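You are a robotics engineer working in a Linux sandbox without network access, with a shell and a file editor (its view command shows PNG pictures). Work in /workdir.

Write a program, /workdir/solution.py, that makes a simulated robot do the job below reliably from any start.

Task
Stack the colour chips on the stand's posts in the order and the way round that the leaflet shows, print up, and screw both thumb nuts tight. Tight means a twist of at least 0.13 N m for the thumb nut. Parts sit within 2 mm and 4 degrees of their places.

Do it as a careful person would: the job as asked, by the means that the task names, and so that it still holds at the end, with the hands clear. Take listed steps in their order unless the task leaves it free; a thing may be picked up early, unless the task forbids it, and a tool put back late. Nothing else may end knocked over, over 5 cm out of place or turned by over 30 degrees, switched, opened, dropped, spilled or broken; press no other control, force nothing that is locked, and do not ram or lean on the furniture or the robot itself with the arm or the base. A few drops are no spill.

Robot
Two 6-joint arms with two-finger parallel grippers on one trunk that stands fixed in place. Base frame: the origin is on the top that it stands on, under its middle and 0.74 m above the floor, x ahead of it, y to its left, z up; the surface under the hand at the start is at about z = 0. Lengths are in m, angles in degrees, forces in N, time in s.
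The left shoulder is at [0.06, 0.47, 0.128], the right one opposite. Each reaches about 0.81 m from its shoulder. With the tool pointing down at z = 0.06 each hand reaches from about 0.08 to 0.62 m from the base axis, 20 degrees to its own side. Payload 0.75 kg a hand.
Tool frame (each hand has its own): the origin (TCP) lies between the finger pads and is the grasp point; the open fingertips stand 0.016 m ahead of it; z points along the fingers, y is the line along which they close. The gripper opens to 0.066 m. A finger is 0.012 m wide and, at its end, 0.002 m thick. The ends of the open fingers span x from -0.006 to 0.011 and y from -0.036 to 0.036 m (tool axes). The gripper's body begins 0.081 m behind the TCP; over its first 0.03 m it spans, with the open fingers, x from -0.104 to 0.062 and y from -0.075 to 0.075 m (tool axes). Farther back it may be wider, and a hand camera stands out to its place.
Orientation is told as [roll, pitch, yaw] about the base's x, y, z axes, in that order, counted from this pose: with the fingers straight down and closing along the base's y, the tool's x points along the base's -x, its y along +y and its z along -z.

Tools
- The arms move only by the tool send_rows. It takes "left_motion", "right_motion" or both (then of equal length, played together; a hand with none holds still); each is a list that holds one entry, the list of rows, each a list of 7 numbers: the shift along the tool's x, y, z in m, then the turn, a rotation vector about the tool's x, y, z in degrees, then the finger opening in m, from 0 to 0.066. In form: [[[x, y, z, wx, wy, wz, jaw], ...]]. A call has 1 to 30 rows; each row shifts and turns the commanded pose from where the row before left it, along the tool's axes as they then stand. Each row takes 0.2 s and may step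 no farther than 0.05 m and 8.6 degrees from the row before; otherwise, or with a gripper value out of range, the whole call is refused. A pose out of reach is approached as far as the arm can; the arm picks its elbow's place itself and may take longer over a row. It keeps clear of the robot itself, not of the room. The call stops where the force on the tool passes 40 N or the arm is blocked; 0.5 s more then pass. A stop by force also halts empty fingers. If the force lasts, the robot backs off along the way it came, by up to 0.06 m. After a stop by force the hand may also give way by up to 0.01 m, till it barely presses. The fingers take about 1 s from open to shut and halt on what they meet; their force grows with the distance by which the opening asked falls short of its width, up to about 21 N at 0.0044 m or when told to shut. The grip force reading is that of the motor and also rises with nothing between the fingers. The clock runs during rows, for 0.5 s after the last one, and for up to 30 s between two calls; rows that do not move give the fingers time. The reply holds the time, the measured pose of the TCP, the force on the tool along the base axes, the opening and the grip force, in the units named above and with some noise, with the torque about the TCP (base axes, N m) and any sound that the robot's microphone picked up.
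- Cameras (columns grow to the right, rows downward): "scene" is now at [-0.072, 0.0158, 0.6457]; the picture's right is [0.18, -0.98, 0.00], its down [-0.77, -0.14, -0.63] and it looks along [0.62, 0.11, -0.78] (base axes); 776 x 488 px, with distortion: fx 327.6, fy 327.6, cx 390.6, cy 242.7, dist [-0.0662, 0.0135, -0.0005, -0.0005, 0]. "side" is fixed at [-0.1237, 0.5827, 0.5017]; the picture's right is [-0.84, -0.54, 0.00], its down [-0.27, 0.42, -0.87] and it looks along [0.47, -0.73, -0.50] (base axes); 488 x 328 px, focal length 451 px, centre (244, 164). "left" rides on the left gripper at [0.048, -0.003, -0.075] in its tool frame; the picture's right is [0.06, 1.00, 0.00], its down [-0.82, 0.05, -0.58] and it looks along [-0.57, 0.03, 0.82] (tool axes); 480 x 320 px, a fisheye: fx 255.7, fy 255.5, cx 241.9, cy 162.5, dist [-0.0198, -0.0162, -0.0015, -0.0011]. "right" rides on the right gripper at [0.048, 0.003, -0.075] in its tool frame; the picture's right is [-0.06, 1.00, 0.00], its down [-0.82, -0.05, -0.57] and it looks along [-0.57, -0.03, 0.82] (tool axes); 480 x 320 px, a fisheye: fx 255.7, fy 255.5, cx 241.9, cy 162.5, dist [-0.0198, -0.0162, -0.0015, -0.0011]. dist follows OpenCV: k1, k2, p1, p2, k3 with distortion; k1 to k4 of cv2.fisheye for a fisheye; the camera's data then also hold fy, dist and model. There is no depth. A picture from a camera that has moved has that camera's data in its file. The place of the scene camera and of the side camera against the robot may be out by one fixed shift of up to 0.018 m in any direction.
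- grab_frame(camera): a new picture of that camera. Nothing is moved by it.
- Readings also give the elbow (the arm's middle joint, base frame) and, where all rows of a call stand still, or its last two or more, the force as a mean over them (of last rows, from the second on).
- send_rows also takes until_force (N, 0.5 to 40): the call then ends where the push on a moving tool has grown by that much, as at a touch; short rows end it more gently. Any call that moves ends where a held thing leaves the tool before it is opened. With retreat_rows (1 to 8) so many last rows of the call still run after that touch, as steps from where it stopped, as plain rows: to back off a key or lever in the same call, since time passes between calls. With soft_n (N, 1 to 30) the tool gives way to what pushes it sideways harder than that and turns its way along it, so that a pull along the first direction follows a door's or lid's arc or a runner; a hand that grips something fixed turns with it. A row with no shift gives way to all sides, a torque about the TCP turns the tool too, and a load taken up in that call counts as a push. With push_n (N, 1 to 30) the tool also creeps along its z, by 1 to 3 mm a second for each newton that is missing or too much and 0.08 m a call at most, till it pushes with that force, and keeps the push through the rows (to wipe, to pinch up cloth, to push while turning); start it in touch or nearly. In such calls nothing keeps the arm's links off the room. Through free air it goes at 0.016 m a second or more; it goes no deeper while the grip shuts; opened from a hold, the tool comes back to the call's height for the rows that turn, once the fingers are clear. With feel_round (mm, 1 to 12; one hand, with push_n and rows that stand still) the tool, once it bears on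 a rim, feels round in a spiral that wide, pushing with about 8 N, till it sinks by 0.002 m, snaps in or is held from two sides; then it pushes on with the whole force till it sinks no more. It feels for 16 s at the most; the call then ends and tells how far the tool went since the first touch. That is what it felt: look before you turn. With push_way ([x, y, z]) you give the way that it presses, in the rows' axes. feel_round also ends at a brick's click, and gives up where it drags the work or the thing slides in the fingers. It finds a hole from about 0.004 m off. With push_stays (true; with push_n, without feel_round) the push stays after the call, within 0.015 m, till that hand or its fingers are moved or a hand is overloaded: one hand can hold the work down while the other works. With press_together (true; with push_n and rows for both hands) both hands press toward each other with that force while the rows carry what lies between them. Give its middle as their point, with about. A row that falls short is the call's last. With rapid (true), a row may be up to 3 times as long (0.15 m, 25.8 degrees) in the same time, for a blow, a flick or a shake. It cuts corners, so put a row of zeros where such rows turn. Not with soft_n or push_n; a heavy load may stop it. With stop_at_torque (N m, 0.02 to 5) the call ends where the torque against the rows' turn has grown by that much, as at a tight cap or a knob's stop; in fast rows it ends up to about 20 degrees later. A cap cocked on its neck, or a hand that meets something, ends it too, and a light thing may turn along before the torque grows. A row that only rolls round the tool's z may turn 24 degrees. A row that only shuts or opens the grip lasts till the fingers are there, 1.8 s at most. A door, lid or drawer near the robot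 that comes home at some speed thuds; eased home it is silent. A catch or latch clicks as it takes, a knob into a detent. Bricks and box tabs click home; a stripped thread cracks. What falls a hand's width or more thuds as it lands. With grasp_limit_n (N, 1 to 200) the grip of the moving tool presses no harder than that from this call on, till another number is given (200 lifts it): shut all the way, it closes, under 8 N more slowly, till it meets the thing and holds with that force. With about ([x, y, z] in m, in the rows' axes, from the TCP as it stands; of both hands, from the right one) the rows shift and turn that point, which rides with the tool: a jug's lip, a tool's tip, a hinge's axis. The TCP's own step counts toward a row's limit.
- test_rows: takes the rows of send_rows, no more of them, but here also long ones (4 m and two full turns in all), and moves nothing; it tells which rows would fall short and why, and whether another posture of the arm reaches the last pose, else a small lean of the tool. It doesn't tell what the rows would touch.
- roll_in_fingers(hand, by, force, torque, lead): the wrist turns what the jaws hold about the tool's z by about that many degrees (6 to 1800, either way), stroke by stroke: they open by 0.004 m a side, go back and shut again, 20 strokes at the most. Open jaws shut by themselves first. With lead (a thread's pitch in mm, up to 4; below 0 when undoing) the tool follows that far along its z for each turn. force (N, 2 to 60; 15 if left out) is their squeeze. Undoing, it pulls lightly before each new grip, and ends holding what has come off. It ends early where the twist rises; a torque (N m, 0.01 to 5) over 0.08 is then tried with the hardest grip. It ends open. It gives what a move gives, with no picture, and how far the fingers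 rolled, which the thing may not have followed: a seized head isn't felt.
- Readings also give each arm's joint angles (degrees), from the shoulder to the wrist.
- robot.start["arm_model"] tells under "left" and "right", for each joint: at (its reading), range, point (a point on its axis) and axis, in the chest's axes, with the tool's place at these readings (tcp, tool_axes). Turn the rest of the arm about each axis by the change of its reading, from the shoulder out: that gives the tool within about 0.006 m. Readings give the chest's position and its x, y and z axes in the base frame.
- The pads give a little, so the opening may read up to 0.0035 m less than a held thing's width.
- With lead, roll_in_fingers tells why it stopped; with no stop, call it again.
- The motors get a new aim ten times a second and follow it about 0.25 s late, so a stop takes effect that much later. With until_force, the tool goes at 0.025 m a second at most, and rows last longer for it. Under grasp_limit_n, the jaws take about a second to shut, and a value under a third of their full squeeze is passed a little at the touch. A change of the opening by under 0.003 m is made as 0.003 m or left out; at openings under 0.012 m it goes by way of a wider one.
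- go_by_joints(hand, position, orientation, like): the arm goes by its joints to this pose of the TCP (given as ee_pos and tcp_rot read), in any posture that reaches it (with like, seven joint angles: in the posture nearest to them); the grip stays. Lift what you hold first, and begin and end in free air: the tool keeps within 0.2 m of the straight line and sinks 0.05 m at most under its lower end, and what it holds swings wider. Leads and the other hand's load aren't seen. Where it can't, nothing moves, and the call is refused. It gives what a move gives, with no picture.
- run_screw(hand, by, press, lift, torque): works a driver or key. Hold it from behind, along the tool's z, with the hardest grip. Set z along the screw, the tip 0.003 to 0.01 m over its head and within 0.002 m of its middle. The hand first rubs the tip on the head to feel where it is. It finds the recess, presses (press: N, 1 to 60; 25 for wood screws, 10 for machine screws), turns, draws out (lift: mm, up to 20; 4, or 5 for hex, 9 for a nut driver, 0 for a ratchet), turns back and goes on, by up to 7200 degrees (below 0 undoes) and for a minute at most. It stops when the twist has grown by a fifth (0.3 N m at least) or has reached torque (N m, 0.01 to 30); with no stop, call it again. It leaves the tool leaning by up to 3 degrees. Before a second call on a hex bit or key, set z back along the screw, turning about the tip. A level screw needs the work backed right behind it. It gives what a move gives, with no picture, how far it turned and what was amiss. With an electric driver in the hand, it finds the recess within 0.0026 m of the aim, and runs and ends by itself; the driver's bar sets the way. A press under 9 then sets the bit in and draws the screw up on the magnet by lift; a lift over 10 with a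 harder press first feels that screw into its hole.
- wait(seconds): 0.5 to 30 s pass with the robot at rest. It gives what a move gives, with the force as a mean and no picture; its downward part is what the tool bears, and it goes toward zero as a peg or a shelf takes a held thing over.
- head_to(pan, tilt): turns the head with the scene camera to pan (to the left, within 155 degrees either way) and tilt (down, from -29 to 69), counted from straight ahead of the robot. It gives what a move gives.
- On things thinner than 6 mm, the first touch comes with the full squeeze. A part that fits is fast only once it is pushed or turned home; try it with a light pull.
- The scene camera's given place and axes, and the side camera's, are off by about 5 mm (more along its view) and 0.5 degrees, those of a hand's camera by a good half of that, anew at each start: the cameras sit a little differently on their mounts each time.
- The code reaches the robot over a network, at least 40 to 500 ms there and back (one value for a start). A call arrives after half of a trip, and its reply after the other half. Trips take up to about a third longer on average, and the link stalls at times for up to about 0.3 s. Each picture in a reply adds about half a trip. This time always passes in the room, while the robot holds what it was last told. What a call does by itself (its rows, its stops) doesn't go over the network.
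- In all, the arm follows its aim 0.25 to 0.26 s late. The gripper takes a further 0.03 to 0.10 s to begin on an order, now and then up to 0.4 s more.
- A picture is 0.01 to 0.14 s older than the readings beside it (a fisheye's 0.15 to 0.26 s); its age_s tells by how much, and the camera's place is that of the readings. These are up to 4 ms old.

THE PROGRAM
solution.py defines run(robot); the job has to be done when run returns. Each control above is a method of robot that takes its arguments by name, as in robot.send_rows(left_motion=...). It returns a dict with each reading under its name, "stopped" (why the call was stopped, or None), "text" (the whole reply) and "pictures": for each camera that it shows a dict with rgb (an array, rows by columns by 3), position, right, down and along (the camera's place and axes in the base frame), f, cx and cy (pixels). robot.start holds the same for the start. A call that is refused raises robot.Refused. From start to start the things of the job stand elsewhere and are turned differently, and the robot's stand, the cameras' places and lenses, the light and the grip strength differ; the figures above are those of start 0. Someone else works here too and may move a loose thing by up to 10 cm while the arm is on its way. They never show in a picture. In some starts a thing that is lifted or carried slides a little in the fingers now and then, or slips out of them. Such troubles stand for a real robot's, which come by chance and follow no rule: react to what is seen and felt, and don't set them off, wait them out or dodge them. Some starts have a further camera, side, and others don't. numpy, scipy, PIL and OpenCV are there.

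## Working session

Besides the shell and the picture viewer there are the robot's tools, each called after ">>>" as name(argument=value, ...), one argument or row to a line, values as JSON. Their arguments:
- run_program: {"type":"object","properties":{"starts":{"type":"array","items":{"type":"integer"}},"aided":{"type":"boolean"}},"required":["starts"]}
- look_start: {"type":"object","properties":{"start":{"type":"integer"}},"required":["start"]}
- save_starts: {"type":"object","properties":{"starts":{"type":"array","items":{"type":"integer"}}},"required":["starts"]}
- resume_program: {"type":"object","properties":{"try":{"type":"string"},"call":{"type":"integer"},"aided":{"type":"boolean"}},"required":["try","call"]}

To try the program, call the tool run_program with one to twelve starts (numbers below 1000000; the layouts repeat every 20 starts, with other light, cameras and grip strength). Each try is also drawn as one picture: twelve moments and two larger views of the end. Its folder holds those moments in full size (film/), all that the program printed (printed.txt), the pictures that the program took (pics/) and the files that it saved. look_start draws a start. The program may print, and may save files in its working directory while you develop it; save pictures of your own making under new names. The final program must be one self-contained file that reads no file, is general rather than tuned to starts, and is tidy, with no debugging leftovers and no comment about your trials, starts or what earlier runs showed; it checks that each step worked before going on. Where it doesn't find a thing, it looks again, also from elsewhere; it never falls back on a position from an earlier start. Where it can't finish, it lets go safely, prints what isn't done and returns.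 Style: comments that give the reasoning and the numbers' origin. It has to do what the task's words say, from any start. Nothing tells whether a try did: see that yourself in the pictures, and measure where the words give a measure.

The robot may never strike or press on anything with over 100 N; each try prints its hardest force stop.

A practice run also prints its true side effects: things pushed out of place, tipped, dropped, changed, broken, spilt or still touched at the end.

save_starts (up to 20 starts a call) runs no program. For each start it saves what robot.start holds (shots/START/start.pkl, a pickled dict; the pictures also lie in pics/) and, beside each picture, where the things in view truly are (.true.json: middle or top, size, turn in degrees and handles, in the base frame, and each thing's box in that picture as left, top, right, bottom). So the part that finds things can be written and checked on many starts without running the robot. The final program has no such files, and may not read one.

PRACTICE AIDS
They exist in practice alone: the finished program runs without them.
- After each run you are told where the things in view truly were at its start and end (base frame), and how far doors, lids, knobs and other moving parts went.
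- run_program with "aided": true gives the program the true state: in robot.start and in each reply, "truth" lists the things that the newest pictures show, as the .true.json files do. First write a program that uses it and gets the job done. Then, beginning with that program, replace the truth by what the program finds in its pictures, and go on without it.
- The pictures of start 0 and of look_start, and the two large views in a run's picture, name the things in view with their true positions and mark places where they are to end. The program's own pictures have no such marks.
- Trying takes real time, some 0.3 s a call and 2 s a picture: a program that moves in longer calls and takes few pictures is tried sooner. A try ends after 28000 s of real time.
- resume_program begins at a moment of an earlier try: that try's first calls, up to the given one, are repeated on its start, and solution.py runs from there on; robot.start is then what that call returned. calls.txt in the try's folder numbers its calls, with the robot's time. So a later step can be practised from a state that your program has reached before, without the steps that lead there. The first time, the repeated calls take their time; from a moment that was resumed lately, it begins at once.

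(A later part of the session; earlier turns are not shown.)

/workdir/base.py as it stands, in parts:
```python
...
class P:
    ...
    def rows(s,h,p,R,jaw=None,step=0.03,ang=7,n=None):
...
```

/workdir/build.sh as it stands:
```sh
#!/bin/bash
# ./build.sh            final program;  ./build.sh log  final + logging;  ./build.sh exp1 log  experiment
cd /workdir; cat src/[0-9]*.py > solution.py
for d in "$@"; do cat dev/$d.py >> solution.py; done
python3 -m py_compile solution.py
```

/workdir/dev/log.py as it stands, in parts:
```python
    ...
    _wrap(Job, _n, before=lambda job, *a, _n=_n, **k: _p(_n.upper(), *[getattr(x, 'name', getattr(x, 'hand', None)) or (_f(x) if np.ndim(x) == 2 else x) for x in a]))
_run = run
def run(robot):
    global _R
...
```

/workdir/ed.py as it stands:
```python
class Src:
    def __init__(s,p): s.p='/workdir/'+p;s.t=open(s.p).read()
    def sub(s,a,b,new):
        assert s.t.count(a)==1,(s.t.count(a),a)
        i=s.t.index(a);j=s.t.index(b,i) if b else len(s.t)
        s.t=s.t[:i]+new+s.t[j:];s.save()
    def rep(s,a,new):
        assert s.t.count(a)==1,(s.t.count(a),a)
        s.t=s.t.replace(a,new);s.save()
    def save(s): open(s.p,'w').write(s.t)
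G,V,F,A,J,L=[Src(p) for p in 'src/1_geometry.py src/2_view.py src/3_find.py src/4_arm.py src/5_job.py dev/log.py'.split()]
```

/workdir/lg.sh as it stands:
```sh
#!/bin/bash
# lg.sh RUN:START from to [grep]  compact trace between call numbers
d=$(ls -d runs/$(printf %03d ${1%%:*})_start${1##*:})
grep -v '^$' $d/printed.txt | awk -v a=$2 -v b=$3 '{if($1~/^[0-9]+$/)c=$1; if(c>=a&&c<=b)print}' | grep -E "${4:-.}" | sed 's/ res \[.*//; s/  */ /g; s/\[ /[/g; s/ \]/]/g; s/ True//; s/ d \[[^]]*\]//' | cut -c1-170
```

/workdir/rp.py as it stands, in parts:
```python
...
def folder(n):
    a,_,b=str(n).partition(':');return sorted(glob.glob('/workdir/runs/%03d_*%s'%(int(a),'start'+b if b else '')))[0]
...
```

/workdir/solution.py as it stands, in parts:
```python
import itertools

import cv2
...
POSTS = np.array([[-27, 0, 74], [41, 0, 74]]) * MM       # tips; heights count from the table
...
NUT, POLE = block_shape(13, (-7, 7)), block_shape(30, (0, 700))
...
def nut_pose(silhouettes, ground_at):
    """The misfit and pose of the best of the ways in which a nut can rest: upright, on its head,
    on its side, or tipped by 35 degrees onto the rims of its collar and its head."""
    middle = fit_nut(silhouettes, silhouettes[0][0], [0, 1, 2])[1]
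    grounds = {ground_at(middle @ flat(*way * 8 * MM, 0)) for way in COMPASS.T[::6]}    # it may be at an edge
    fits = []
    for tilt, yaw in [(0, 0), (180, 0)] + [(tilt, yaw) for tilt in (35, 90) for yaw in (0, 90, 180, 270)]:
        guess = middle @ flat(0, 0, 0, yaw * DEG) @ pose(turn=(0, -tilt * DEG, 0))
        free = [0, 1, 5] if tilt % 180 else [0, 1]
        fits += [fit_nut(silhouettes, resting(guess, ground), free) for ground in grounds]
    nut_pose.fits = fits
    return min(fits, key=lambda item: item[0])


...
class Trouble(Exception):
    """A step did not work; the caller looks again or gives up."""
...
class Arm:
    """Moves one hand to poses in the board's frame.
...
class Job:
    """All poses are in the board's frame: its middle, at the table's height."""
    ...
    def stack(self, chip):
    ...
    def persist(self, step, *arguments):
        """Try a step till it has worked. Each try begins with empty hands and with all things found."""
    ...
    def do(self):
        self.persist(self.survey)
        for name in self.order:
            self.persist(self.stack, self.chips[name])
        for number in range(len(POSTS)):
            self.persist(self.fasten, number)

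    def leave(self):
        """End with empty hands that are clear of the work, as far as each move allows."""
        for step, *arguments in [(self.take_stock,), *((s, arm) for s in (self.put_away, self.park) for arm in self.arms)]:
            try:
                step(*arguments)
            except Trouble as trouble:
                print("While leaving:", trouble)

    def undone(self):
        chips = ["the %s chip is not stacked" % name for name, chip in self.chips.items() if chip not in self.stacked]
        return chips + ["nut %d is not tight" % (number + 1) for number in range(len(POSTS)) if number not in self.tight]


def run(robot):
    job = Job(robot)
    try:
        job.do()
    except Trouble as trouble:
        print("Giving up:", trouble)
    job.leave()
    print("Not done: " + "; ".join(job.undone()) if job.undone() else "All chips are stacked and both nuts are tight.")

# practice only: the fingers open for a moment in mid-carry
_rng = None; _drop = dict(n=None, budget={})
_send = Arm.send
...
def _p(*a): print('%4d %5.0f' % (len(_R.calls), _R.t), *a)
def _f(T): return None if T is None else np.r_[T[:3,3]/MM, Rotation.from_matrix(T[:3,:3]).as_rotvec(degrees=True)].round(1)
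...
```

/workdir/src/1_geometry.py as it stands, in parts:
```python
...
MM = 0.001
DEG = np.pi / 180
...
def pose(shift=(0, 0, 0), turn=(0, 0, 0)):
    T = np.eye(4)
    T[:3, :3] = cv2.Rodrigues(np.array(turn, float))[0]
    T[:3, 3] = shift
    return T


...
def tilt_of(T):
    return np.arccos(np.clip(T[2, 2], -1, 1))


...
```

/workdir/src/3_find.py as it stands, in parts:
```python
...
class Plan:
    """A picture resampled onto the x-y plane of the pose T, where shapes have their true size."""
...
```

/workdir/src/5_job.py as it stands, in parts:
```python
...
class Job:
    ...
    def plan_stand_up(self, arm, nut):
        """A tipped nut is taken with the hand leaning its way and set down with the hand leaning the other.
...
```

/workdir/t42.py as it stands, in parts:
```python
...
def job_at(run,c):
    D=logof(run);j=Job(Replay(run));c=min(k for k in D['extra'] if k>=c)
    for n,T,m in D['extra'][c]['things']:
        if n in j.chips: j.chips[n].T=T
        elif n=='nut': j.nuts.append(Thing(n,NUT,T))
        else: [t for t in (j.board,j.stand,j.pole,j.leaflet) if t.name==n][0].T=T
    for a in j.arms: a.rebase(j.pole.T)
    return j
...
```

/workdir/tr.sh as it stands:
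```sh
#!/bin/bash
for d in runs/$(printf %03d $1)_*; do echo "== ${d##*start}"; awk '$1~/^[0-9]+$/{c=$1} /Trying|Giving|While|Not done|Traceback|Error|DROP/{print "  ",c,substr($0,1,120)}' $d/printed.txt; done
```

>>> run_program(
  starts=[0,2,7,8,12,18],
)

```text
start 0: the program ran to its end; ended at 497 s after 242 calls; force stops 0; side effects: none; picture: runs/019_start0/film.png
truly, at the start (base frame, m): black chip middle [0.408, 0.131, 0.018], turned -90.0 degrees; brown chip middle [0.28, -0.167, 0.018], turned -90.0 degrees; red chip middle [0.408, -0.315, 0.018], turned -90.0 degrees; orange chip middle [0.28, 0.057, 0.018], turned -90.0 degrees; yellow chip middle [0.28, -0.315, 0.018], turned -90.0 degrees; green chip middle [0.408, 0.205, 0.018], turned -90.0 degrees; teal chip middle [0.28, 0.131, 0.018], turned -90.0 degrees; blue chip middle [0.408, -0.167, 0.018], turned -90.0 degrees; purple chip middle [0.28, -0.241, 0.018], turned -90.0 degrees; pink chip middle [0.28, 0.205, 0.018], turned -90.0 degrees; cover chip middle [0.408, 0.057, 0.018], turned -90.0 degrees; thumb nut middle [0.156, -0.011, 0.007], turned -42.0 degrees; thumb nut middle [0.133, -0.103, 0.007], turned -28.0 degrees; chip stand middle [0.332, -0.055, 0.041], turned -90.0 degrees; kit board middle [0.345, -0.055, 0.008], turned -90.0 degrees; teal t-shirt middle [0.447, 0.468, 0.044], its own corners (two of the hem, then the upper outer ends) [[0.353, 0.46, 0.004], [0.457, 0.487, 0.002], [0.366, 0.339, 0.012], [0.378, 0.528, 0.001]], the middle of its top edge [0.557, 0.436, 0.004], 12% lying open
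truly, at the end (base frame, m): black chip middle [0.336, -0.055, 0.032], turned -90.0 degrees; brown chip middle [0.337, -0.055, 0.035], turned -90.0 degrees; red chip middle [0.408, -0.315, 0.018], turned -90.0 degrees; orange chip middle [0.407, -0.24, 0.018], turned -90.0 degrees; yellow chip middle [0.28, -0.315, 0.018], turned -90.0 degrees; green chip middle [0.408, 0.205, 0.018], turned -90.0 degrees; teal chip middle [0.28, 0.131, 0.018], turned -90.0 degrees; blue chip middle [0.408, -0.167, 0.018], turned -90.0 degrees; purple chip middle [0.28, -0.241, 0.018], turned -90.0 degrees; pink chip middle [0.28, 0.205, 0.018], turned -90.0 degrees; cover chip middle [0.408, 0.056, 0.018], turned -91.0 degrees; thumb nut middle [0.305, -0.055, 0.078], turned -134.0 degrees; thumb nut middle [0.178, -0.055, 0.007], turned -30.0 degrees; teal t-shirt middle [0.447, 0.468, 0.044], its own corners (two of the hem, then the upper outer ends) [[0.353, 0.46, 0.004], [0.457, 0.487, 0.002], [0.366, 0.339, 0.012], [0.378, 0.528, 0.001]], the middle of its top edge [0.557, 0.436, 0.004], 12% lying open; chip stand middle [0.332, -0.055, 0.041], turned -90.0 degrees

start 2: the program ran to its end; ended at 489 s after 220 calls; force stops 0; side effects: none; picture: runs/019_start2/film.png
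truly, at the start (base frame, m): black chip middle [0.408, 0.081, 0.018], turned -90.0 degrees; brown chip middle [0.28, -0.217, 0.018], turned -90.0 degrees; red chip middle [0.408, -0.365, 0.018], turned -90.0 degrees; orange chip middle [0.28, 0.007, 0.018], turned -90.0 degrees; yellow chip middle [0.28, -0.365, 0.018], turned -90.0 degrees; green chip middle [0.408, 0.155, 0.018], turned -90.0 degrees; teal chip middle [0.28, 0.081, 0.018], turned -90.0 degrees; blue chip middle [0.408, -0.217, 0.018], turned -90.0 degrees; purple chip middle [0.28, -0.291, 0.018], turned -90.0 degrees; pink chip middle [0.28, 0.155, 0.018], turned -90.0 degrees; cover chip middle [0.408, 0.007, 0.018], turned -90.0 degrees; thumb nut middle [0.154, -0.076, 0.007], turned 104.0 degrees; thumb nut middle [0.15, -0.14, 0.007], turned 59.0 degrees; chip stand middle [0.332, -0.105, 0.041], turned -90.0 degrees; kit board middle [0.345, -0.105, 0.008], turned -90.0 degrees; colour chip leaflet middle [0.609, -0.094, 0.133], turned -92.0 degrees
truly, at the end (base frame, m): black chip middle [0.336, -0.106, 0.032], turned -90.0 degrees; brown chip middle [0.336, -0.106, 0.035], turned -90.0 degrees; red chip middle [0.408, -0.365, 0.018], turned -90.0 degrees; orange chip middle [0.407, -0.289, 0.018], turned -90.0 degrees; yellow chip middle [0.28, -0.365, 0.018], turned -90.0 degrees; green chip middle [0.408, 0.155, 0.018], turned -90.0 degrees; teal chip middle [0.28, 0.081, 0.018], turned -90.0 degrees; blue chip middle [0.408, -0.217, 0.018], turned -90.0 degrees; purple chip middle [0.28, -0.291, 0.018], turned -90.0 degrees; pink chip middle [0.28, 0.155, 0.018], turned -90.0 degrees; cover chip middle [0.408, 0.007, 0.018], turned -90.0 degrees; thumb nut middle [0.154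, -0.076, 0.007], turned 104.0 degrees; thumb nut middle [0.138, -0.223, 0.007], turned -61.0 degrees; teal t-shirt middle [0.447, 0.418, 0.044], its own corners (two of the hem, then the upper outer ends) [[0.353, 0.409, 0.004], [0.457, 0.437, 0.002], [0.366, 0.289, 0.012], [0.378, 0.477, 0.001]], the middle of its top edge [0.557, 0.385, 0.004], 12% lying open; chip stand middle [0.332, -0.105, 0.041], turned -90.0 degrees; kit board middle [0.345, -0.105, 0.008], turned -90.0 degrees

start 7: the program ran to its end; ended at 517 s after 235 calls; force stops 0; side effects: chips nut2 on the floor; picture: runs/019_start7/film.png
truly, at the start (base frame, m): black chip middle [0.358, 0.131, 0.018], turned -90.0 degrees; brown chip middle [0.23, -0.167, 0.018], turned -90.0 degrees; red chip middle [0.358, -0.315, 0.018], turned -90.0 degrees; orange chip middle [0.23, 0.057, 0.018], turned -90.0 degrees; yellow chip middle [0.23, -0.315, 0.018], turned -90.0 degrees; green chip middle [0.358, 0.205, 0.018], turned -90.0 degrees; teal chip middle [0.23, 0.131, 0.018], turned -90.0 degrees; blue chip middle [0.358, -0.167, 0.018], turned -90.0 degrees; purple chip middle [0.23, -0.241, 0.018], turned -90.0 degrees; pink chip middle [0.23, 0.205, 0.018], turned -90.0 degrees; cover chip middle [0.358, 0.057, 0.018], turned -90.0 degrees; thumb nut middle [0.083, -0.089, 0.007], turned -55.0 degrees; thumb nut middle [0.129, -0.261, 0.007], turned -28.0 degrees; chip stand middle [0.282, -0.055, 0.041], turned -90.0 degrees; kit board middle [0.295, -0.055, 0.008], turned -90.0 degrees; colour chip leaflet middle [0.561, -0.085, 0.133], turned -91.0 degrees
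truly, at the end (base frame, m): black chip middle [0.286, -0.055, 0.032], turned -90.0 degrees; brown chip middle [0.285, -0.055, 0.035], turned -90.0 degrees; red chip middle [0.358, -0.315, 0.018], turned -90.0 degrees; orange chip middle [0.23, 0.057, 0.018], turned -90.0 degrees; yellow chip middle [0.23, -0.315, 0.018], turned -90.0 degrees; green chip middle [0.358, 0.205, 0.018], turned -90.0 degrees; teal chip middle [0.23, 0.131, 0.018], turned -90.0 degrees; blue chip middle [0.358, -0.167, 0.018], turned -90.0 degrees; purple chip middle [0.23, -0.241, 0.018], turned -90.0 degrees; pink chip middle [0.23, 0.205, 0.018], turned -90.0 degrees; cover chip middle [0.358, 0.057, 0.018], turned -90.0 degrees; thumb nut middle [0.231, -0.156, 0.015], turned -8.0 degrees; thumb nut middle [0.088, -0.741, -0.727], turned -20.0 degrees; teal t-shirt middle [0.397, 0.468, 0.044], its own corners (two of the hem, then the upper outer ends) [[0.303, 0.459, 0.004], [0.407, 0.487, 0.002], [0.316, 0.339, 0.012], [0.328, 0.527, 0.001]], the middle of its top edge [0.507, 0.435, 0.004], 12% lying open; chip stand middle [0.282, -0.055, 0.041], turned -90.0 degrees; kit board middle [0.295, -0.055, 0.008], turned -90.0 degrees

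start 8: the program ran to its end; ended at 373 s after 197 calls; force stops 0; side effects: none; picture: runs/019_start8/film.png
truly, at the start (base frame, m): black chip middle [0.408, 0.131, 0.018], turned -90.0 degrees; brown chip middle [0.28, -0.167, 0.018], turned -90.0 degrees; red chip middle [0.408, -0.315, 0.018], turned -90.0 degrees; orange chip middle [0.28, 0.057, 0.018], turned -90.0 degrees; yellow chip middle [0.28, -0.315, 0.018], turned -90.0 degrees; green chip middle [0.408, 0.205, 0.018], turned -90.0 degrees; teal chip middle [0.28, 0.131, 0.018], turned -90.0 degrees; blue chip middle [0.408, -0.167, 0.018], turned -90.0 degrees; purple chip middle [0.28, -0.241, 0.018], turned -90.0 degrees; pink chip middle [0.28, 0.205, 0.018], turned -90.0 degrees; cover chip middle [0.408, 0.057, 0.018], turned -90.0 degrees; thumb nut middle [0.112, -0.021, 0.007], turned 48.0 degrees; thumb nut middle [0.146, -0.11, 0.007], turned -44.0 degrees; chip stand middle [0.332, -0.055, 0.041], turned -90.0 degrees; kit board middle [0.345, -0.055, 0.008], turned -90.0 degrees; teal t-shirt middle [0.447, 0.468, 0.044], its own corners (two of the hem, then the upper outer ends) [[0.353, 0.46, 0.004], [0.457, 0.487, 0.002], [0.366, 0.339, 0.012], [0.378, 0.528, 0.001]], the middle of its top edge [0.557, 0.436, 0.004], 12% lying open
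truly, at the end (base frame, m): black chip middle [0.336, -0.055, 0.032], turned -90.0 degrees; brown chip middle [0.335, -0.054, 0.035], turned -91.0 degrees; red chip middle [0.408, -0.315, 0.018], turned -90.0 degrees; orange chip middle [0.406, -0.239, 0.018], turned -90.0 degrees; yellow chip middle [0.28, -0.315, 0.018], turned -90.0 degrees; green chip middle [0.408, 0.205, 0.018], turned -90.0 degrees; teal chip middle [0.28, 0.131, 0.018], turned -90.0 degrees; blue chip middle [0.408, -0.167, 0.018], turned -90.0 degrees; purple chip middle [0.28, -0.241, 0.018], turned -90.0 degrees; pink chip middle [0.28, 0.205, 0.018], turned -90.0 degrees; cover chip middle [0.408, 0.057, 0.018], turned -90.0 degrees; thumb nut middle [0.168, -0.045, 0.007], turned 92.0 degrees; thumb nut middle [0.305, -0.054, 0.078], turned -134.0 degrees; teal t-shirt middle [0.447, 0.468, 0.044], its own corners (two of the hem, then the upper outer ends) [[0.353, 0.46, 0.004], [0.457, 0.487, 0.002], [0.366, 0.339, 0.012], [0.378, 0.528, 0.001]], the middle of its top edge [0.557, 0.436, 0.004], 12% lying open; chip stand middle [0.332, -0.054, 0.041], turned -90.0 degrees

start 12: the program ran to its end; ended at 834 s after 409 calls; force stops 0; side effects: none; picture: runs/019_start12/film.png
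truly, at the start (base frame, m): black chip middle [0.408, 0.031, 0.018], turned -90.0 degrees; brown chip middle [0.28, -0.267, 0.018], turned -90.0 degrees; red chip middle [0.408, -0.415, 0.018], turned -90.0 degrees; orange chip middle [0.28, -0.043, 0.018], turned -90.0 degrees; yellow chip middle [0.28, -0.415, 0.018], turned -90.0 degrees; green chip middle [0.408, 0.105, 0.018], turned -90.0 degrees; teal chip middle [0.28, 0.031, 0.018], turned -90.0 degrees; blue chip middle [0.408, -0.267, 0.018], turned -90.0 degrees; purple chip middle [0.28, -0.341, 0.018], turned -90.0 degrees; pink chip middle [0.28, 0.105, 0.018], turned -90.0 degrees; cover chip middle [0.408, -0.043, 0.018], turned -90.0 degrees; thumb nut middle [0.12, -0.132, 0.007], turned -122.0 degrees; thumb nut middle [0.174, -0.139, 0.007], turned 133.0 degrees; chip stand middle [0.332, -0.155, 0.041], turned -90.0 degrees; kit board middle [0.345, -0.155, 0.008], turned -90.0 degrees; colour chip leaflet middle [0.613, -0.15, 0.133], turned -91.0 degrees
truly, at the end (base frame, m): black chip middle [0.337, -0.156, 0.035], turned -91.0 degrees; brown chip middle [0.337, -0.155, 0.038], turned -91.0 degrees; red chip middle [0.408, -0.415, 0.018], turned -90.0 degrees; orange chip middle [0.28, -0.043, 0.018], turned -90.0 degrees; yellow chip middle [0.28, -0.415, 0.018], turned -90.0 degrees; green chip middle [0.408, 0.105, 0.018], turned -90.0 degrees; teal chip middle [0.28, 0.031, 0.018], turned -90.0 degrees; blue chip middle [0.408, -0.267, 0.018], turned -90.0 degrees; purple chip middle [0.28, -0.341, 0.018], turned -90.0 degrees; pink chip middle [0.28, 0.105, 0.018], turned -90.0 degrees; cover chip middle [0.336, -0.156, 0.032], turned -91.0 degrees; thumb nut middle [0.13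, -0.185, 0.007], turned 158.0 degrees; thumb nut middle [0.174, -0.139, 0.007], turned 133.0 degrees; teal t-shirt middle [0.447, 0.368, 0.044], its own corners (two of the hem, then the upper outer ends) [[0.353, 0.359, 0.004], [0.457, 0.387, 0.002], [0.366, 0.239, 0.012], [0.378, 0.427, 0.001]], the middle of its top edge [0.557, 0.335, 0.004], 12% lying open; chip stand middle [0.332, -0.155, 0.041], turned -91.0 degrees; kit board middle [0.345, -0.155, 0.008], turned -90.0 degrees

start 18: the program ran to its end; ended at 541 s after 278 calls; force stops 0; side effects: none; picture: runs/019_start18/film.png
truly, at the start (base frame, m): black chip middle [0.408, 0.131, 0.018], turned -90.0 degrees; brown chip middle [0.28, -0.167, 0.018], turned -90.0 degrees; red chip middle [0.408, -0.315, 0.018], turned -90.0 degrees; orange chip middle [0.28, 0.057, 0.018], turned -90.0 degrees; yellow chip middle [0.28, -0.315, 0.018], turned -90.0 degrees; green chip middle [0.408, 0.205, 0.018], turned -90.0 degrees; teal chip middle [0.28, 0.131, 0.018], turned -90.0 degrees; blue chip middle [0.408, -0.167, 0.018], turned -90.0 degrees; purple chip middle [0.28, -0.241, 0.018], turned -90.0 degrees; pink chip middle [0.28, 0.205, 0.018], turned -90.0 degrees; cover chip middle [0.408, 0.057, 0.018], turned -90.0 degrees; thumb nut middle [0.195, 0.005, 0.01], turned 27.0 degrees; thumb nut middle [0.138, -0.199, 0.007], turned 43.0 degrees; chip stand middle [0.332, -0.055, 0.041], turned -90.0 degrees; kit board middle [0.345, -0.055, 0.008], turned -90.0 degrees; teal t-shirt middle [0.447, 0.468, 0.044], its own corners (two of the hem, then the upper outer ends) [[0.353, 0.46, 0.004], [0.457, 0.487, 0.002], [0.366, 0.339, 0.012], [0.378, 0.528, 0.001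]], the middle of its top edge [0.557, 0.436, 0.004], 12% lying open
truly, at the end (base frame, m): black chip middle [0.337, -0.055, 0.032], turned -89.0 degrees; brown chip middle [0.317, -0.117, 0.016], turned 91.0 degrees; red chip middle [0.408, -0.315, 0.018], turned -90.0 degrees; orange chip middle [0.408, -0.239, 0.018], turned -90.0 degrees; yellow chip middle [0.28, -0.315, 0.018], turned -90.0 degrees; green chip middle [0.408, 0.205, 0.018], turned -90.0 degrees; teal chip middle [0.28, 0.131, 0.018], turned -90.0 degrees; blue chip middle [0.408, -0.167, 0.018], turned -90.0 degrees; purple chip middle [0.28, -0.241, 0.018], turned -90.0 degrees; pink chip middle [0.28, 0.205, 0.018], turned -90.0 degrees; cover chip middle [0.408, 0.057, 0.018], turned -90.0 degrees; thumb nut middle [0.195, 0.005, 0.01], turned 27.0 degrees; thumb nut middle [0.136, -0.219, 0.013], turned -3.0 degrees; teal t-shirt middle [0.447, 0.468, 0.044], its own corners (two of the hem, then the upper outer ends) [[0.353, 0.46, 0.004], [0.457, 0.487, 0.002], [0.366, 0.339, 0.012], [0.378, 0.528, 0.001]], the middle of its top edge [0.557, 0.436, 0.004], 12% lying open; chip stand middle [0.332, -0.055, 0.041], turned -90.0 degrees; kit board middle [0.345, -0.055, 0.008], turned -90.0 degrees
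```

```bash
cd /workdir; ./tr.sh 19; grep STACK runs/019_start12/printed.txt
```

```text
== 0
   41   41    97 DROP black [  9.4 155.4 104.2   0.2  -0.2   0. ]
   41 Trying again: simulated slip
   92   92   203 DROP brown [-14.8 -46.6 103.9  -0.1   0.3 -19.9]
   92 Trying again: simulated slip
   157  157   331 DROP nut [-211.9  -51.7  104.1   -0.4    0.1    0. ]
   158 Trying again: simulated slip
   173 Trying again: the nut is no longer where it was
   191  191   396 DROP nut [-189.4   42.9  102.3   -1.     0.2   -0.1]
   192 Trying again: simulated slip
   240 Not done: the blue chip is not stacked; the green chip is not stacked; the orange chip is not stacked; the pink chip is 
== 12
   19   19    45 DROP black [ 63.8 105.1  96.8  -3.1   0.5   7. ]
   19 Trying again: simulated slip
   49 Trying again: the black is no longer where it was
   82 Trying again: the black chip didn't go over the posts
   135 Trying again: the black chip didn't go over the posts
   163 Trying again: can't make out how the black chip sits in the fingers
   183 Trying again: the black is no longer where it was
   197 Trying again: the black is no longer where it was
   236  236   461 DROP brown [-13.3 -49.2 102.   -0.6  -0.  -20.2]
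   236 Trying again: simulated slip
   305  305   588 DROP nut [-225.7   20.2   83.8   -0.2   -0.     0. ]
   305 Trying again: simulated slip
   322 Trying again: can't get the fingers round the tipped nut
   331 Trying again: can't get the fingers round the tipped nut
   352 Trying again: can't get the fingers round the tipped nut
   365 Trying again: can't get the fingers round the tipped nut
   374 Trying again: can't get the fingers round the tipped nut
   395 Trying again: can't get the fingers round the tipped nut
   408 Giving up: can't get the fingers round the tipped nut
   408 Not done: the blue chip is not stacked; the green chip is not stacked; the orange chip is not stacked; the pink chip is 
== 18
   41   41    89 DROP black [ 63.3 184.4  81.1   0.    0.3  -0.2]
   41 Trying again: simulated slip
   79   79   160 DROP brown [-11.  -23.2 106.4  -0.1  -0.1  -9.9]
   79 Trying again: simulated slip
   91 Trying again: the brown chip lies print down
   96 Trying again: the brown chip lies print down
   111 Trying again: the brown chip lies print down
   116 Trying again: the brown chip lies print down
   121 Trying again: the brown chip lies print down
   137 Trying again: the brown chip lies print down
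   142 Giving up on chips the brown chip lies print down
   165  165   347 DROP nut [-208.2 -145.1   82.2    0.1    0.1    0.1]
   165 Trying again: simulated slip
   188  188   386 DROP nut [-208.9 -145.9   94.1   -0.     0.     0.2]
   189 Trying again: simulated slip
   211 Trying again: the right hand: stopped in row 6 (right hand): the held thing left the tool; the commanded pose is now the
   233 Trying again: can't get the fingers round the tipped nut
   242 Trying again: can't get the fingers round the tipped nut
   251 Trying again: can't get the fingers round the tipped nut
   268 Trying again: can't get the fingers round the tipped nut
   277 Giving up: can't get the fingers round the tipped nut
   277 Not done: the blue chip is not stacked; the brown chip is not stacked; the green chip is not stacked; the orange chip is
== 2
   41   41    94 DROP black [  9.6 156.2 104.7   0.5   0.4  -0.2]
   41 Trying again: simulated slip
   91   91   198 DROP brown [ -66.3 -112.8   85.7    0.2    0.    -0.4]
   91 Trying again: simulated slip
   137  137   280 DROP nut [-195.1  -35.7  105.     0.1   -0.     0.5]
   138 Trying again: simulated slip
   149 Trying again: can't get the fingers round the tipped nut
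   158 Trying again: can't get the fingers round the tipped nut
   175 Trying again: can't get the fingers round the tipped nut
   184 Trying again: can't get the fingers round the tipped nut
   193 Trying again: can't get the fingers round the tipped nut
   210 Trying again: can't get the fingers round the tipped nut
   219 Giving up: can't get the fingers round the tipped nut
   219 Not done: the blue chip is not stacked; the green chip is not stacked; the orange chip is not stacked; the pink chip is 
== 7
   19   19    48 DROP black [-12.7  70.4 107.6   0.2  -0.3  29.8]
   20 Trying again: simulated slip
   80   80   172 DROP brown [-33.4 -83.7 107.9   0.1   0.2 -20.3]
   81 Trying again: simulated slip
   140  140   294 DROP nut [-144.3 -188.4  104.6    0.4   -0.2   -6.5]
   141 Trying again: simulated slip
   161  161   338 DROP nut [-42.9 -65.5 102.8  -0.6   0.2 -30.7]
   162 Trying again: simulated slip
   173 Trying again: can't get the fingers round the tipped nut
   190 Trying again: can't get the fingers round the tipped nut
   199 Trying again: can't get the fingers round the tipped nut
   208 Trying again: can't get the fingers round the tipped nut
   225 Trying again: can't get the fingers round the tipped nut
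   234 Giving up: can't get the fingers round the tipped nut
   234 Not done: the blue chip is not stacked; the green chip is not stacked; the orange chip is not stacked; the pink chip is 
== 8
   40   40    89 DROP black [ 62.1 186.  102.5   0.8   0.3  -0. ]
   41 Trying again: simulated slip
   94   94   194 DROP brown [ -65.8 -111.9  106.6    0.3   -0.     0. ]
   94 Trying again: simulated slip
   139  139   273 DROP nut [-232.8   32.    87.9   -0.2   -0.1   -0.1]
   139 Trying again: simulated slip
   160  160   306 DROP nut [-199.   -55.6   38.4   -0.3    0.1   -0.1]
   160 Trying again: simulated slip
   195 Not done: the blue chip is not stacked; the green chip is not stacked; the orange chip is not stacked; the pink chip is 
   4     6 STACK black
  27    59 STACK black
  55   114 STACK black
 106   210 STACK black
 149   298 STACK black
 176   345 STACK black
 195   380 STACK black
 202   390 STACK black
 226   442 STACK brown
 246   475 STACK brown
```

```bash
cd /workdir; ./lg.sh 19:12 17 226 | grep -v 'miss\|look' | cut -c1-130 | head -120
```

```text
 17 41 grip 0 0.0408 tool [30.9 185.7 28.7 -0. -19.9 -0.1]
 18 44 SET_DOWN right [63. -186. 19.2 0. 0. 0.]
 19 45 DROP black [63.8 105.1 96.8 -3.1 0.5 7.]
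Trying again: simulated slip
 21 48 grip 0 0.0 tool [31.6 101. 105.6 -1.9 -19.2 7.6]
 22 50 grip 0.04 0.04 tool [31.5 101.1 105.6 -2. -19.2 7.5]
 22 50 SCENE_VIEWS
 25 54 STUDY_CHIP black
 27 59 STACK black
 27 59 PASS_ON black [-9.2 -0.4 77.2 -0. -0. 0.1]
 27 59 TAKE right black [2.4 -0. 10.2 0. 180. 0.]
 32 70 lower -1.4 F [-1.6, -2.0, 2.5]
 33 71 grip 0 0.0427 tool [64.9 104.2 30.3 0.2 -0.2 6.6]
 34 74 SET_DOWN right [63. -186. 19.2 0. 0. 0.]
 43 94 lower 0.5 F [-2.1, -0.5, 13.8]
 43 94 LET_GO right
 44 95 grip 0.058 0.0581 tool [64.6 -183.2 27.4 0.7 0.3 -0.1]
 45 98 TAKE right black [2.4 0. 9. 0. 180. 0.]
Trying again: the black is no longer where it was
 50 107 SCENE_VIEWS
 53 110 STUDY_CHIP black
 55 114 STACK black
 55 114 TAKE right black [2.4 -0. 9. 0. -180. 0.]
 60 125 lower 0.7 F [-1.6, -0.4, 2.1]
 61 127 grip 0 0.0421 tool [65.2 -183.5 31. 0.6 -1.3 4.]
 62 129 CHECK_STAND right [-7.2 -0.3 86.9 -0.1 179.7 0.]
 71 148 lower False 7.8 F [-4.6, -4.7, 15.9]
 72 148 CHECK_STAND right [-7. -0.4 86. 1.7 177.7 -0.2]
 81 169 lower False 8.0 F [-6.0, -6.4, 12.1]
Trying again: the black chip didn't go over the posts
 83 171 grip 0 0.0416 tool [-5.3 0.8 88.7 0.9 -4.1 -1.4]
 84 172 SCENE_VIEWS
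 87 176 SET_DOWN right [63. -186. 19.2 0. 0. 0.]
 87 176 CALIBRATE right
 99 200 lower False 4.1 F [-9.6, -3.6, 15.6]
 99 200 LET_GO right
 100 201 grip 0.058 0.0575 tool [66.3 -184.1 31.6 5.5 -5.2 -1.5]
 101 204 SCENE_VIEWS
 104 207 STUDY_CHIP black
 106 210 STACK black
 106 210 TAKE right black [2.4 0. 9. 0. 180. 0.]
 111 222 lower -1.2 F [-3.5, -1.1, 2.3]
 112 224 grip 0 0.0416 tool [67.2 -184. 28.2 6.4 -0.5 -0.2]
 113 226 CHECK_STAND right [-7.4 0.1 84.5 0.3 -179.6 0.]
 126 257 lower 1.0 F [1.9, -0.6, 8.5]
 127 257 CHECK_STAND right [-7.8 -1.1 83.6 0.6 170.1 12.9]
 134 272 lower 0.7 F [-2.6, -5.8, 2.1]
Trying again: the black chip didn't go over the posts
 136 274 grip 0 0.0408 tool [-7.9 -2.2 78.6 8.4 -10.4 -0.6]
 137 276 SET_DOWN right [63. -186. 19.2 0. 0. 0.]
 142 287 lower False 6.2 F [-11.6, -4.5, 17.7]
 142 287 LET_GO right
 143 289 grip 0.058 0.0572 tool [63.6 -177.1 33.4 13.1 -22.6 -1.1]
 144 291 SCENE_VIEWS
 147 294 STUDY_CHIP black
 149 298 STACK black
 149 298 TAKE right black [2.4 -0.4 10.4 0. 180. -0.]
 158 313 lower False 2.0 F [-9.2, -4.5, 18.6]
 160 316 grip 0 0.0392 tool [68.8 -168.7 30.4 -15.5 0.7 2.4]
 161 318 CHECK_STAND right [-6. -1. 89.9 0.7 179.7 -0.]
Trying again: can't make out how the black chip sits in the fingers
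 164 323 grip 0 0.0394 tool [-12.6 -71. 114.4 0. -0.2 -30.3]
 164 323 SET_DOWN right [63. -186. 19.2 0. 0. 0.]
 169 334 lower False 7.7 F [-11.3, -4.7, 18.6]
 169 334 LET_GO right
 170 336 grip 0.058 0.0581 tool [69.4 -185.4 36.4 0.2 -3.5 0.4]
 171 338 SCENE_VIEWS
 174 341 STUDY_CHIP black
 176 345 STACK black
 176 345 PASS_ON black [-9. -0.6 77.2 0. -0. -0.4]
 176 345 TAKE right black [-18.2 0. 8.9 -0. 160. 0.]
 181 356 lower 0.2 F [-2.2, 0.0, 2.5]
 182 358 grip 0 0.0 tool [167.6 -159.4 61.7 16.3 -23.3 7.3]
 183 361 grip 0.058 0.0583 tool [167.6 -159.4 61.7 16.3 -23.3 7.3]
Trying again: the black is no longer where it was
 184 362 SCENE_VIEWS
 187 366 STUDY_CHIP black
 187 366 CALIBRATE right
 195 380 STACK black
 195 380 TAKE right black [9.6 -0. 9. -180. 0. -0.]
Trying again: the black is no longer where it was
 197 383 SCENE_VIEWS
 200 387 STUDY_CHIP black
 202 390 STACK black
 202 390 TAKE right black [2.4 0. 9. -0. -180. 0.]
 207 401 lower -0.1 F [-1.0, -0.1, 3.9]
 208 403 grip 0 0.0413 tool [68.5 -181.5 29.6 -0.3 -1.3 0.]
 209 405 CHECK_STAND right [-6.6 -0.8 86. 0.7 179.9 -0.]
 221 435 lower 0.0 F [-2.1, -1.5, 3.7]
 223 438 LET_GO right
 224 440 grip 0.058 0.0583 tool [-5.4 -1.8 48.5 -0.6 -1.6 -0.1]
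 226 442 STACK brown
 226 442 TAKE right brown [2.4 -0. 9. 0. 180. 0.]
```

```bash
cd /workdir; ./lg.sh 19:12 19 56 look | cut -c1-160
```

```text
 27 59 look r 0.88 tool [62.8 104.6 114.7 -0.5 -0. -0.1] stand [-13.2 -0.4 0.1] 0.97
 29 61 look r 0.95 tool [65.5 104.1 110. -0.4 -0.6 6.9] stand [-13.2 -0.5 0.] 0.92
 31 67 look r 0.93 tool [68.2 107.2 52.6 2. -2.2 6.8] stand [-13.2 -0.5 0.] 0.98
 36 76 look r 0.90 tool [63.4 -186.2 114.4 0.9 -0. -0.2] stand [-13.2 -0.5 0.] 1.00 held [-2. 0. -8.6 -0. -0.1 0.] 0.29
 38 83 look r 0.97 tool [65.9 -183. 42.9 1.5 -2. -0.1] held [-2. 0. -8.6 -0. -0.1 0.] 0.26
 40 88 look r 0.98 tool [68. -183.9 42.6 1.3 -2. 0.1] held [-2. 0. -8.6 -0. -0.1 0.] 0.26
 47 99 look r 0.86 tool [65.9 -184.3 114.3 -0. -0.2 -0.3] stand [-13.2 -0.4 0.] 0.98
 49 104 look r 0.77 tool [70.6 -181. 49.3 1.3 -3. 3.7] stand [-13.2 -0.4 0.] 1.00
 55 114 look r 0.88 tool [65.4 -184. 113.8 -0. -0.1 -0.] stand [-13.2 -0.4 0.1] 1.00
```

```bash
cd /workdir; cat > t46.py <<'E'
from t42 import *
for run,c in (('19:2',149),('19:7',173),('19:12',322),('19:18',233)):
    L=[l for l in open(folder(run)+'/printed.txt') if l.split()[:1]==[str(c)] and ' nut [' in l]
    p=np.array(L[-1].split('[')[1].split(']')[0].split(),float);T=pose(p[:3]*MM,p[3:]*DEG)
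    for clear in (0,1):
        j=job_at(run,c-1);nut=min(j.nuts,key=lambda n:np.linalg.norm(n.T[:2,3]-T[:2,3]));nut.T=T
        if clear:
            for ch in j.chips.values(): ch.T=None
        try: a,g,pl=j.plan_stand_up(j.arms[0],nut);o=(round(180-tilt_of(a@g)/DEG),round(180-tilt_of(pl@g)/DEG),round(tilt_of(pl)/DEG))
        except Trouble: o='FAIL'
        print(run,p,round(tilt_of(T)/DEG),'rails empty' if clear else 'as run',o)
E
python3 t46.py; ./lg.sh 19:18 188 233 | grep -v 'miss' | cut -c1-150
```

```text
19:2 [-206.4 -118.9    7.    -0.  -180.    -0. ] 180 as run FAIL
19:2 [-206.4 -118.9    7.    -0.  -180.    -0. ] 180 rails empty (40, 40, 100)
19:7 [ -64.4 -101.    15.    -0.  -180.    -0. ] 180 as run FAIL
19:7 [ -64.4 -101.    15.    -0.  -180.    -0. ] 180 rails empty (40, 40, 100)
19:12 [-215.4  -30.9    7.    -0.  -180.    -0. ] 180 as run FAIL
19:12 [-215.4  -30.9    7.    -0.  -180.    -0. ] 180 rails empty (40, 40, 100)
19:18 [-208.8 -163.1   12.7   67.5  -70.4   67.5] 90 as run FAIL
19:18 [-208.8 -163.1   12.7   67.5  -70.4   67.5] 90 rails empty (40, 40, 10)
 188 386 DROP nut [-208.9 -145.9 94.1 -0. 0. 0.2]
 189 387 SOUND thud
Trying again: simulated slip
 190 388 grip 0 0.0 tool [-206.2 -144.7 106.1 -0.1 -0.7 0.1]
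 191 390 grip 0.04 0.04 tool [-206.3 -144.6 106.2 0. -0.7 0.1]
 191 390 FIND_NUT right
 191 390 SCENE_VIEWS
 196 397 look r 0.94 tool [-129.5 -219.7 112.6 -0.1 0.5 50.] stand [-13. 0.6 -0.] 1.00
 198 401 look r 0.96 tool [-127.7 -69.9 113.6 -0.3 0.1 -49.7] stand [-12.9 0.5 0.] 1.00
 200 404 look r 0.93 tool [-213.1 -146. 114.8 0.4 -0.5 0.3] stand [-12.9 0.5 0.] 1.00
 200 404 nut [-208.6 -146. 7. 0. 0. 0.] [(0.8, 7.0, 0), (3.8, 9.7, 35), (3.8, 9.7, 35), (4.0, 9.7, 35)]
 200 404 TAKE right nut [2.4 0. 11.5 0. 180. 0.]
 202 405 look r 0.93 tool [-207.4 -146.3 113.4 -0.3 0.1 -0.1]
 204 411 look r 0.91 tool [-203. -138.2 40.3 4.4 -1.6 -0.2]
 206 416 look r 0.92 tool [-203.3 -136.8 42.3 4.7 -1.5 -0.]
 208 421 look r 0.94 tool [-204.4 -138.7 40.9 4.2 -1.2 0.]
 209 424 lower -1.4 F [0.4, -1.3, 2.5]
 210 426 grip 0 0.0243 tool [-206.4 -145.4 17. 0.1 0. 0.2]
 211 426 look r 0.95 tool [-206.3 -145.9 17.1 0. 0.1 0.2] held [-2.6 -0.4 -10. 0. -0. 0.] 0.00
Trying again: the right hand: stopped in row 6 (right hand): the held thing left the tool; the commanded pose is now the measured one
 213 430 grip 0 0.0 tool [-207. -145.4 78.7 0.4 0.1 0.3]
 214 431 grip 0.04 0.04 tool [-207. -145.5 78.7 0.3 0.1 0.3]
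 216 434 RESTART [0. -0.02 -0.06 0.03 -0.01 -0.] 0.467, 0.4339]
chest position: [-0.0001, -0.0001, 0.128]
chest axes: [[1.0, 0.0, 0.0], [0.0, 1.0, 0.0], [0.0, 0.0, 1.0]]
head pan, tilt: [-10.0, 54.1]
 216 434 SCENE_VIEWS
 219 437 FIND_NUT right
 219 437 SCENE_VIEWS
 221 439 CALIBRATE right
 223 442 look r 0.97 tool [-60. -182.4 174.3 -2. -1.9 1.2] stand [-12.4 0.5 -0.2] 1.00
 225 445 look r 0.96 tool [-51.6 -220.9 135.8 -0.2 1.5 50.3] stand [-13.1 0.5 -0.1] 1.00
 227 450 look r 0.97 tool [-52.3 -151.7 131.2 -1.8 0.8 -40.] stand [-13.1 0.5 -0.1] 1.00
 229 454 look r 0.94 tool [-127.9 -242.3 110.9 -0.2 0.8 50.2] stand [-13.1 0.5 -0.1] 1.00
 231 458 look r 0.98 tool [-130.5 -95.1 106.9 -1.7 0.3 -49.9] stand [-13. 0. 0.1] 1.00
 233 461 look r 0.93 tool [-213.7 -170. 113.2 -1.1 0.4 0.1] stand [-13. 0. 0.1] 1.00
 233 461 nut [-208.8 -163.1 12.7 67.5 -70.4 67.5] [(1.3, 12.7, 90), (1.3, 12.7, 90), (2.8, 12.7, 90), (2.8, 12.7, 90)]
 233 461 PLAN_STAND_UP right nut
Trying again: can't get the fingers round the tipped nut
 233 461 FIND_NUT right
 233 461 SCENE_VIEWS
```

```bash
cd /workdir; cat > e.py <<'E'
from ed import *
F.rep("    nut_pose.fits = fits\n","")
G.rep("import itertools\n",'''"""Stack the colour chips on the stand's posts as the leaflet shows, and screw both thumb nuts tight.

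A chip's holes clear the posts by half a millimetre, while the arms' readings are off by several
millimetres and degrees. So the program works in the frame of the kit's board and steers by sight:

1. The scene camera finds the board, the stand and the chips, and reads their order off the leaflet.
2. Each picture from a hand is fitted to the kit's edges, which corrects that arm's readings.
3. A chip is taken by its long edges, threaded over both posts with its neck toward the pedestal's
   narrow end, and checked on the stack. If one hand can't do all that, it is passed on by way of the rails.
4. A nut is stood upright if need be, set on its post, spun down by the wrist and tightened by torque.

A step that fails raises Trouble. The hands are then emptied, whatever is lost is looked for, and the
step is tried again. Lengths are in metres and angles in radians, unless a comment says otherwise.
"""
import itertools
''')
J.rep('''        for step, *arguments in [(self.take_stock,), *((s, arm) for s in (self.put_away, self.park) for arm in self.arms)]:
''','''        for step, *arguments in [(self.take_stock,), *itertools.product((self.put_away, self.park), self.arms)]:
''')
J.sub("    def undone(self):",None,'''    def undone(self):
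        chips = [name for name, chip in self.chips.items() if chip not in self.stacked]
        nuts = [number + 1 for number in range(len(POSTS)) if number not in self.tight]
        return ["the %s chip is not stacked" % name for name in chips] + ["nut %d is not tight" % n for n in nuts]


def run(robot):
    job = Job(robot)
    try:
        job.do()
    except Exception as trouble:                 # whatever the cause, the hands must end empty and clear
        print("Giving up:", repr(trouble))
    job.leave()
    undone = job.undone()
    print("Not done: " + "; ".join(undone) if undone else "All chips are stacked and both nuts are tight.")
''')
E
python3 e.py; ./build.sh; awk 'length>120{print FNR": "length}' solution.py; python3 -m pyflakes solution.py 2>&1 | head
cat > dev/nutdrop.py <<'E'

# practice only: each nut slips out once during the lift
_drop = dict(n=0)
_send = Arm.send
def _dsend(arm, rows, **o):
    h = arm.held
    if h is not None and h.shape is NUT and _drop['n'] and len(rows) > 5:
        _drop['n'] = 0
        _send(arm, rows[:5])
        _p('DROP', h.name, _f(arm.tool @ h.T))
        _send(arm, [(0, 0, 0, 0, 0, 0, arm.opening + 0.005)])
        arm.jaw = 0
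        raise Trouble('simulated slip')
    _send(arm, rows, **o)
Arm.send = _dsend
def _do(job):
    job.persist(job.survey)
    for name in job.order: job.persist(job.stack, job.chips[name])
    for number in (0, 1):
        _drop['n'] = 1
        job.persist(job.fasten, number)
Job.do = _do
E
./build.sh nutdrop log; cat smoke.py; python3 smoke.py 19:8 12 2>&1 | grep -v '^$' | tail -5 | cut -c1-150
```

```text
python3.13: No module named pyflakes
from rp import *
M={};exec(compile(open('solution.py').read(),'solution.py','exec'),M)
try: M['run'](Replay(sys.argv[1],int(sys.argv[2])))
except End: pass
   4     6 CALIBRATE right
   6    19   mount 0.9107142857142857 [-2.73  0.24  0.01]
   7    19     look r True 0.97 d [4.5 9.4 0.5] tool [ -65.6 -171.3  180.5    0.2   -2.5    3.3] stand [-13.3   0.3  -0. ] 1.00
   9    23     look r True 0.94 d [-1.4 -0.7 -0.3] tool [ -52.9 -220.2  142.4    0.6   -0.4   50.1] stand [-13.2   0.2   0. ] 0.98
  11    28     look r True 0.96 d [ 0.7 -0.3  0.1] tool [ -50.5 -152.   141.3    0.3    0.3  -39.8] stand [-13.1   0.2   0.1] 1.00
```

```bash
cd /workdir; cat > e.py <<'E'
from ed import *
L.rep("_run = run\n",'''_jobdo = Job.do
def _traced(job):
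    try: _jobdo(job)
    except Trouble: raise
    except Exception: traceback.print_exc(file=__import__('sys').stdout); raise
Job.do = _traced
_shows = shows_print
def shows_print(view, chip):
    face = Plan(view, chip.T, (18 * MM, 12 * MM), 0.4 * MM); soft = cv2.GaussianBlur(face.rgb, (0, 0), 1)
    r = _shows(view, chip)
    _p('    print', chip.name, r, '%.1f' % np.percentile(np.linalg.norm(soft[:, 3:] - soft[:, :-3], axis=2), 92), '%.0f' % (view.T[2, 3] / MM))
    return r
_run = run
''')
E
python3 e.py; ./build.sh nutdrop log; python3 smoke.py 19:8 16 2>&1 | grep -v '^$' | tail -4 | cut -c1-150; rm -rf src_020; cp -r src src_020
```

```text
  15    37     print orange True 33.0 117
  15    37     miss 0.8 res [ 0.05  0.17  0.11 -0.03  0.01 -0.01] sag [ 0.02 -0.13 -0.06  0.11  0.03 -0.01]
  16    40     lower True -0.6 F [-3.4, -10.4, 1.2]
  16    40     miss 1.2 res [ 0.09  0.85 -0.2  -0.1  -0.03 -0.01] sag [ 0.02 -0.13 -0.06  0.11  0.03 -0.01]
```

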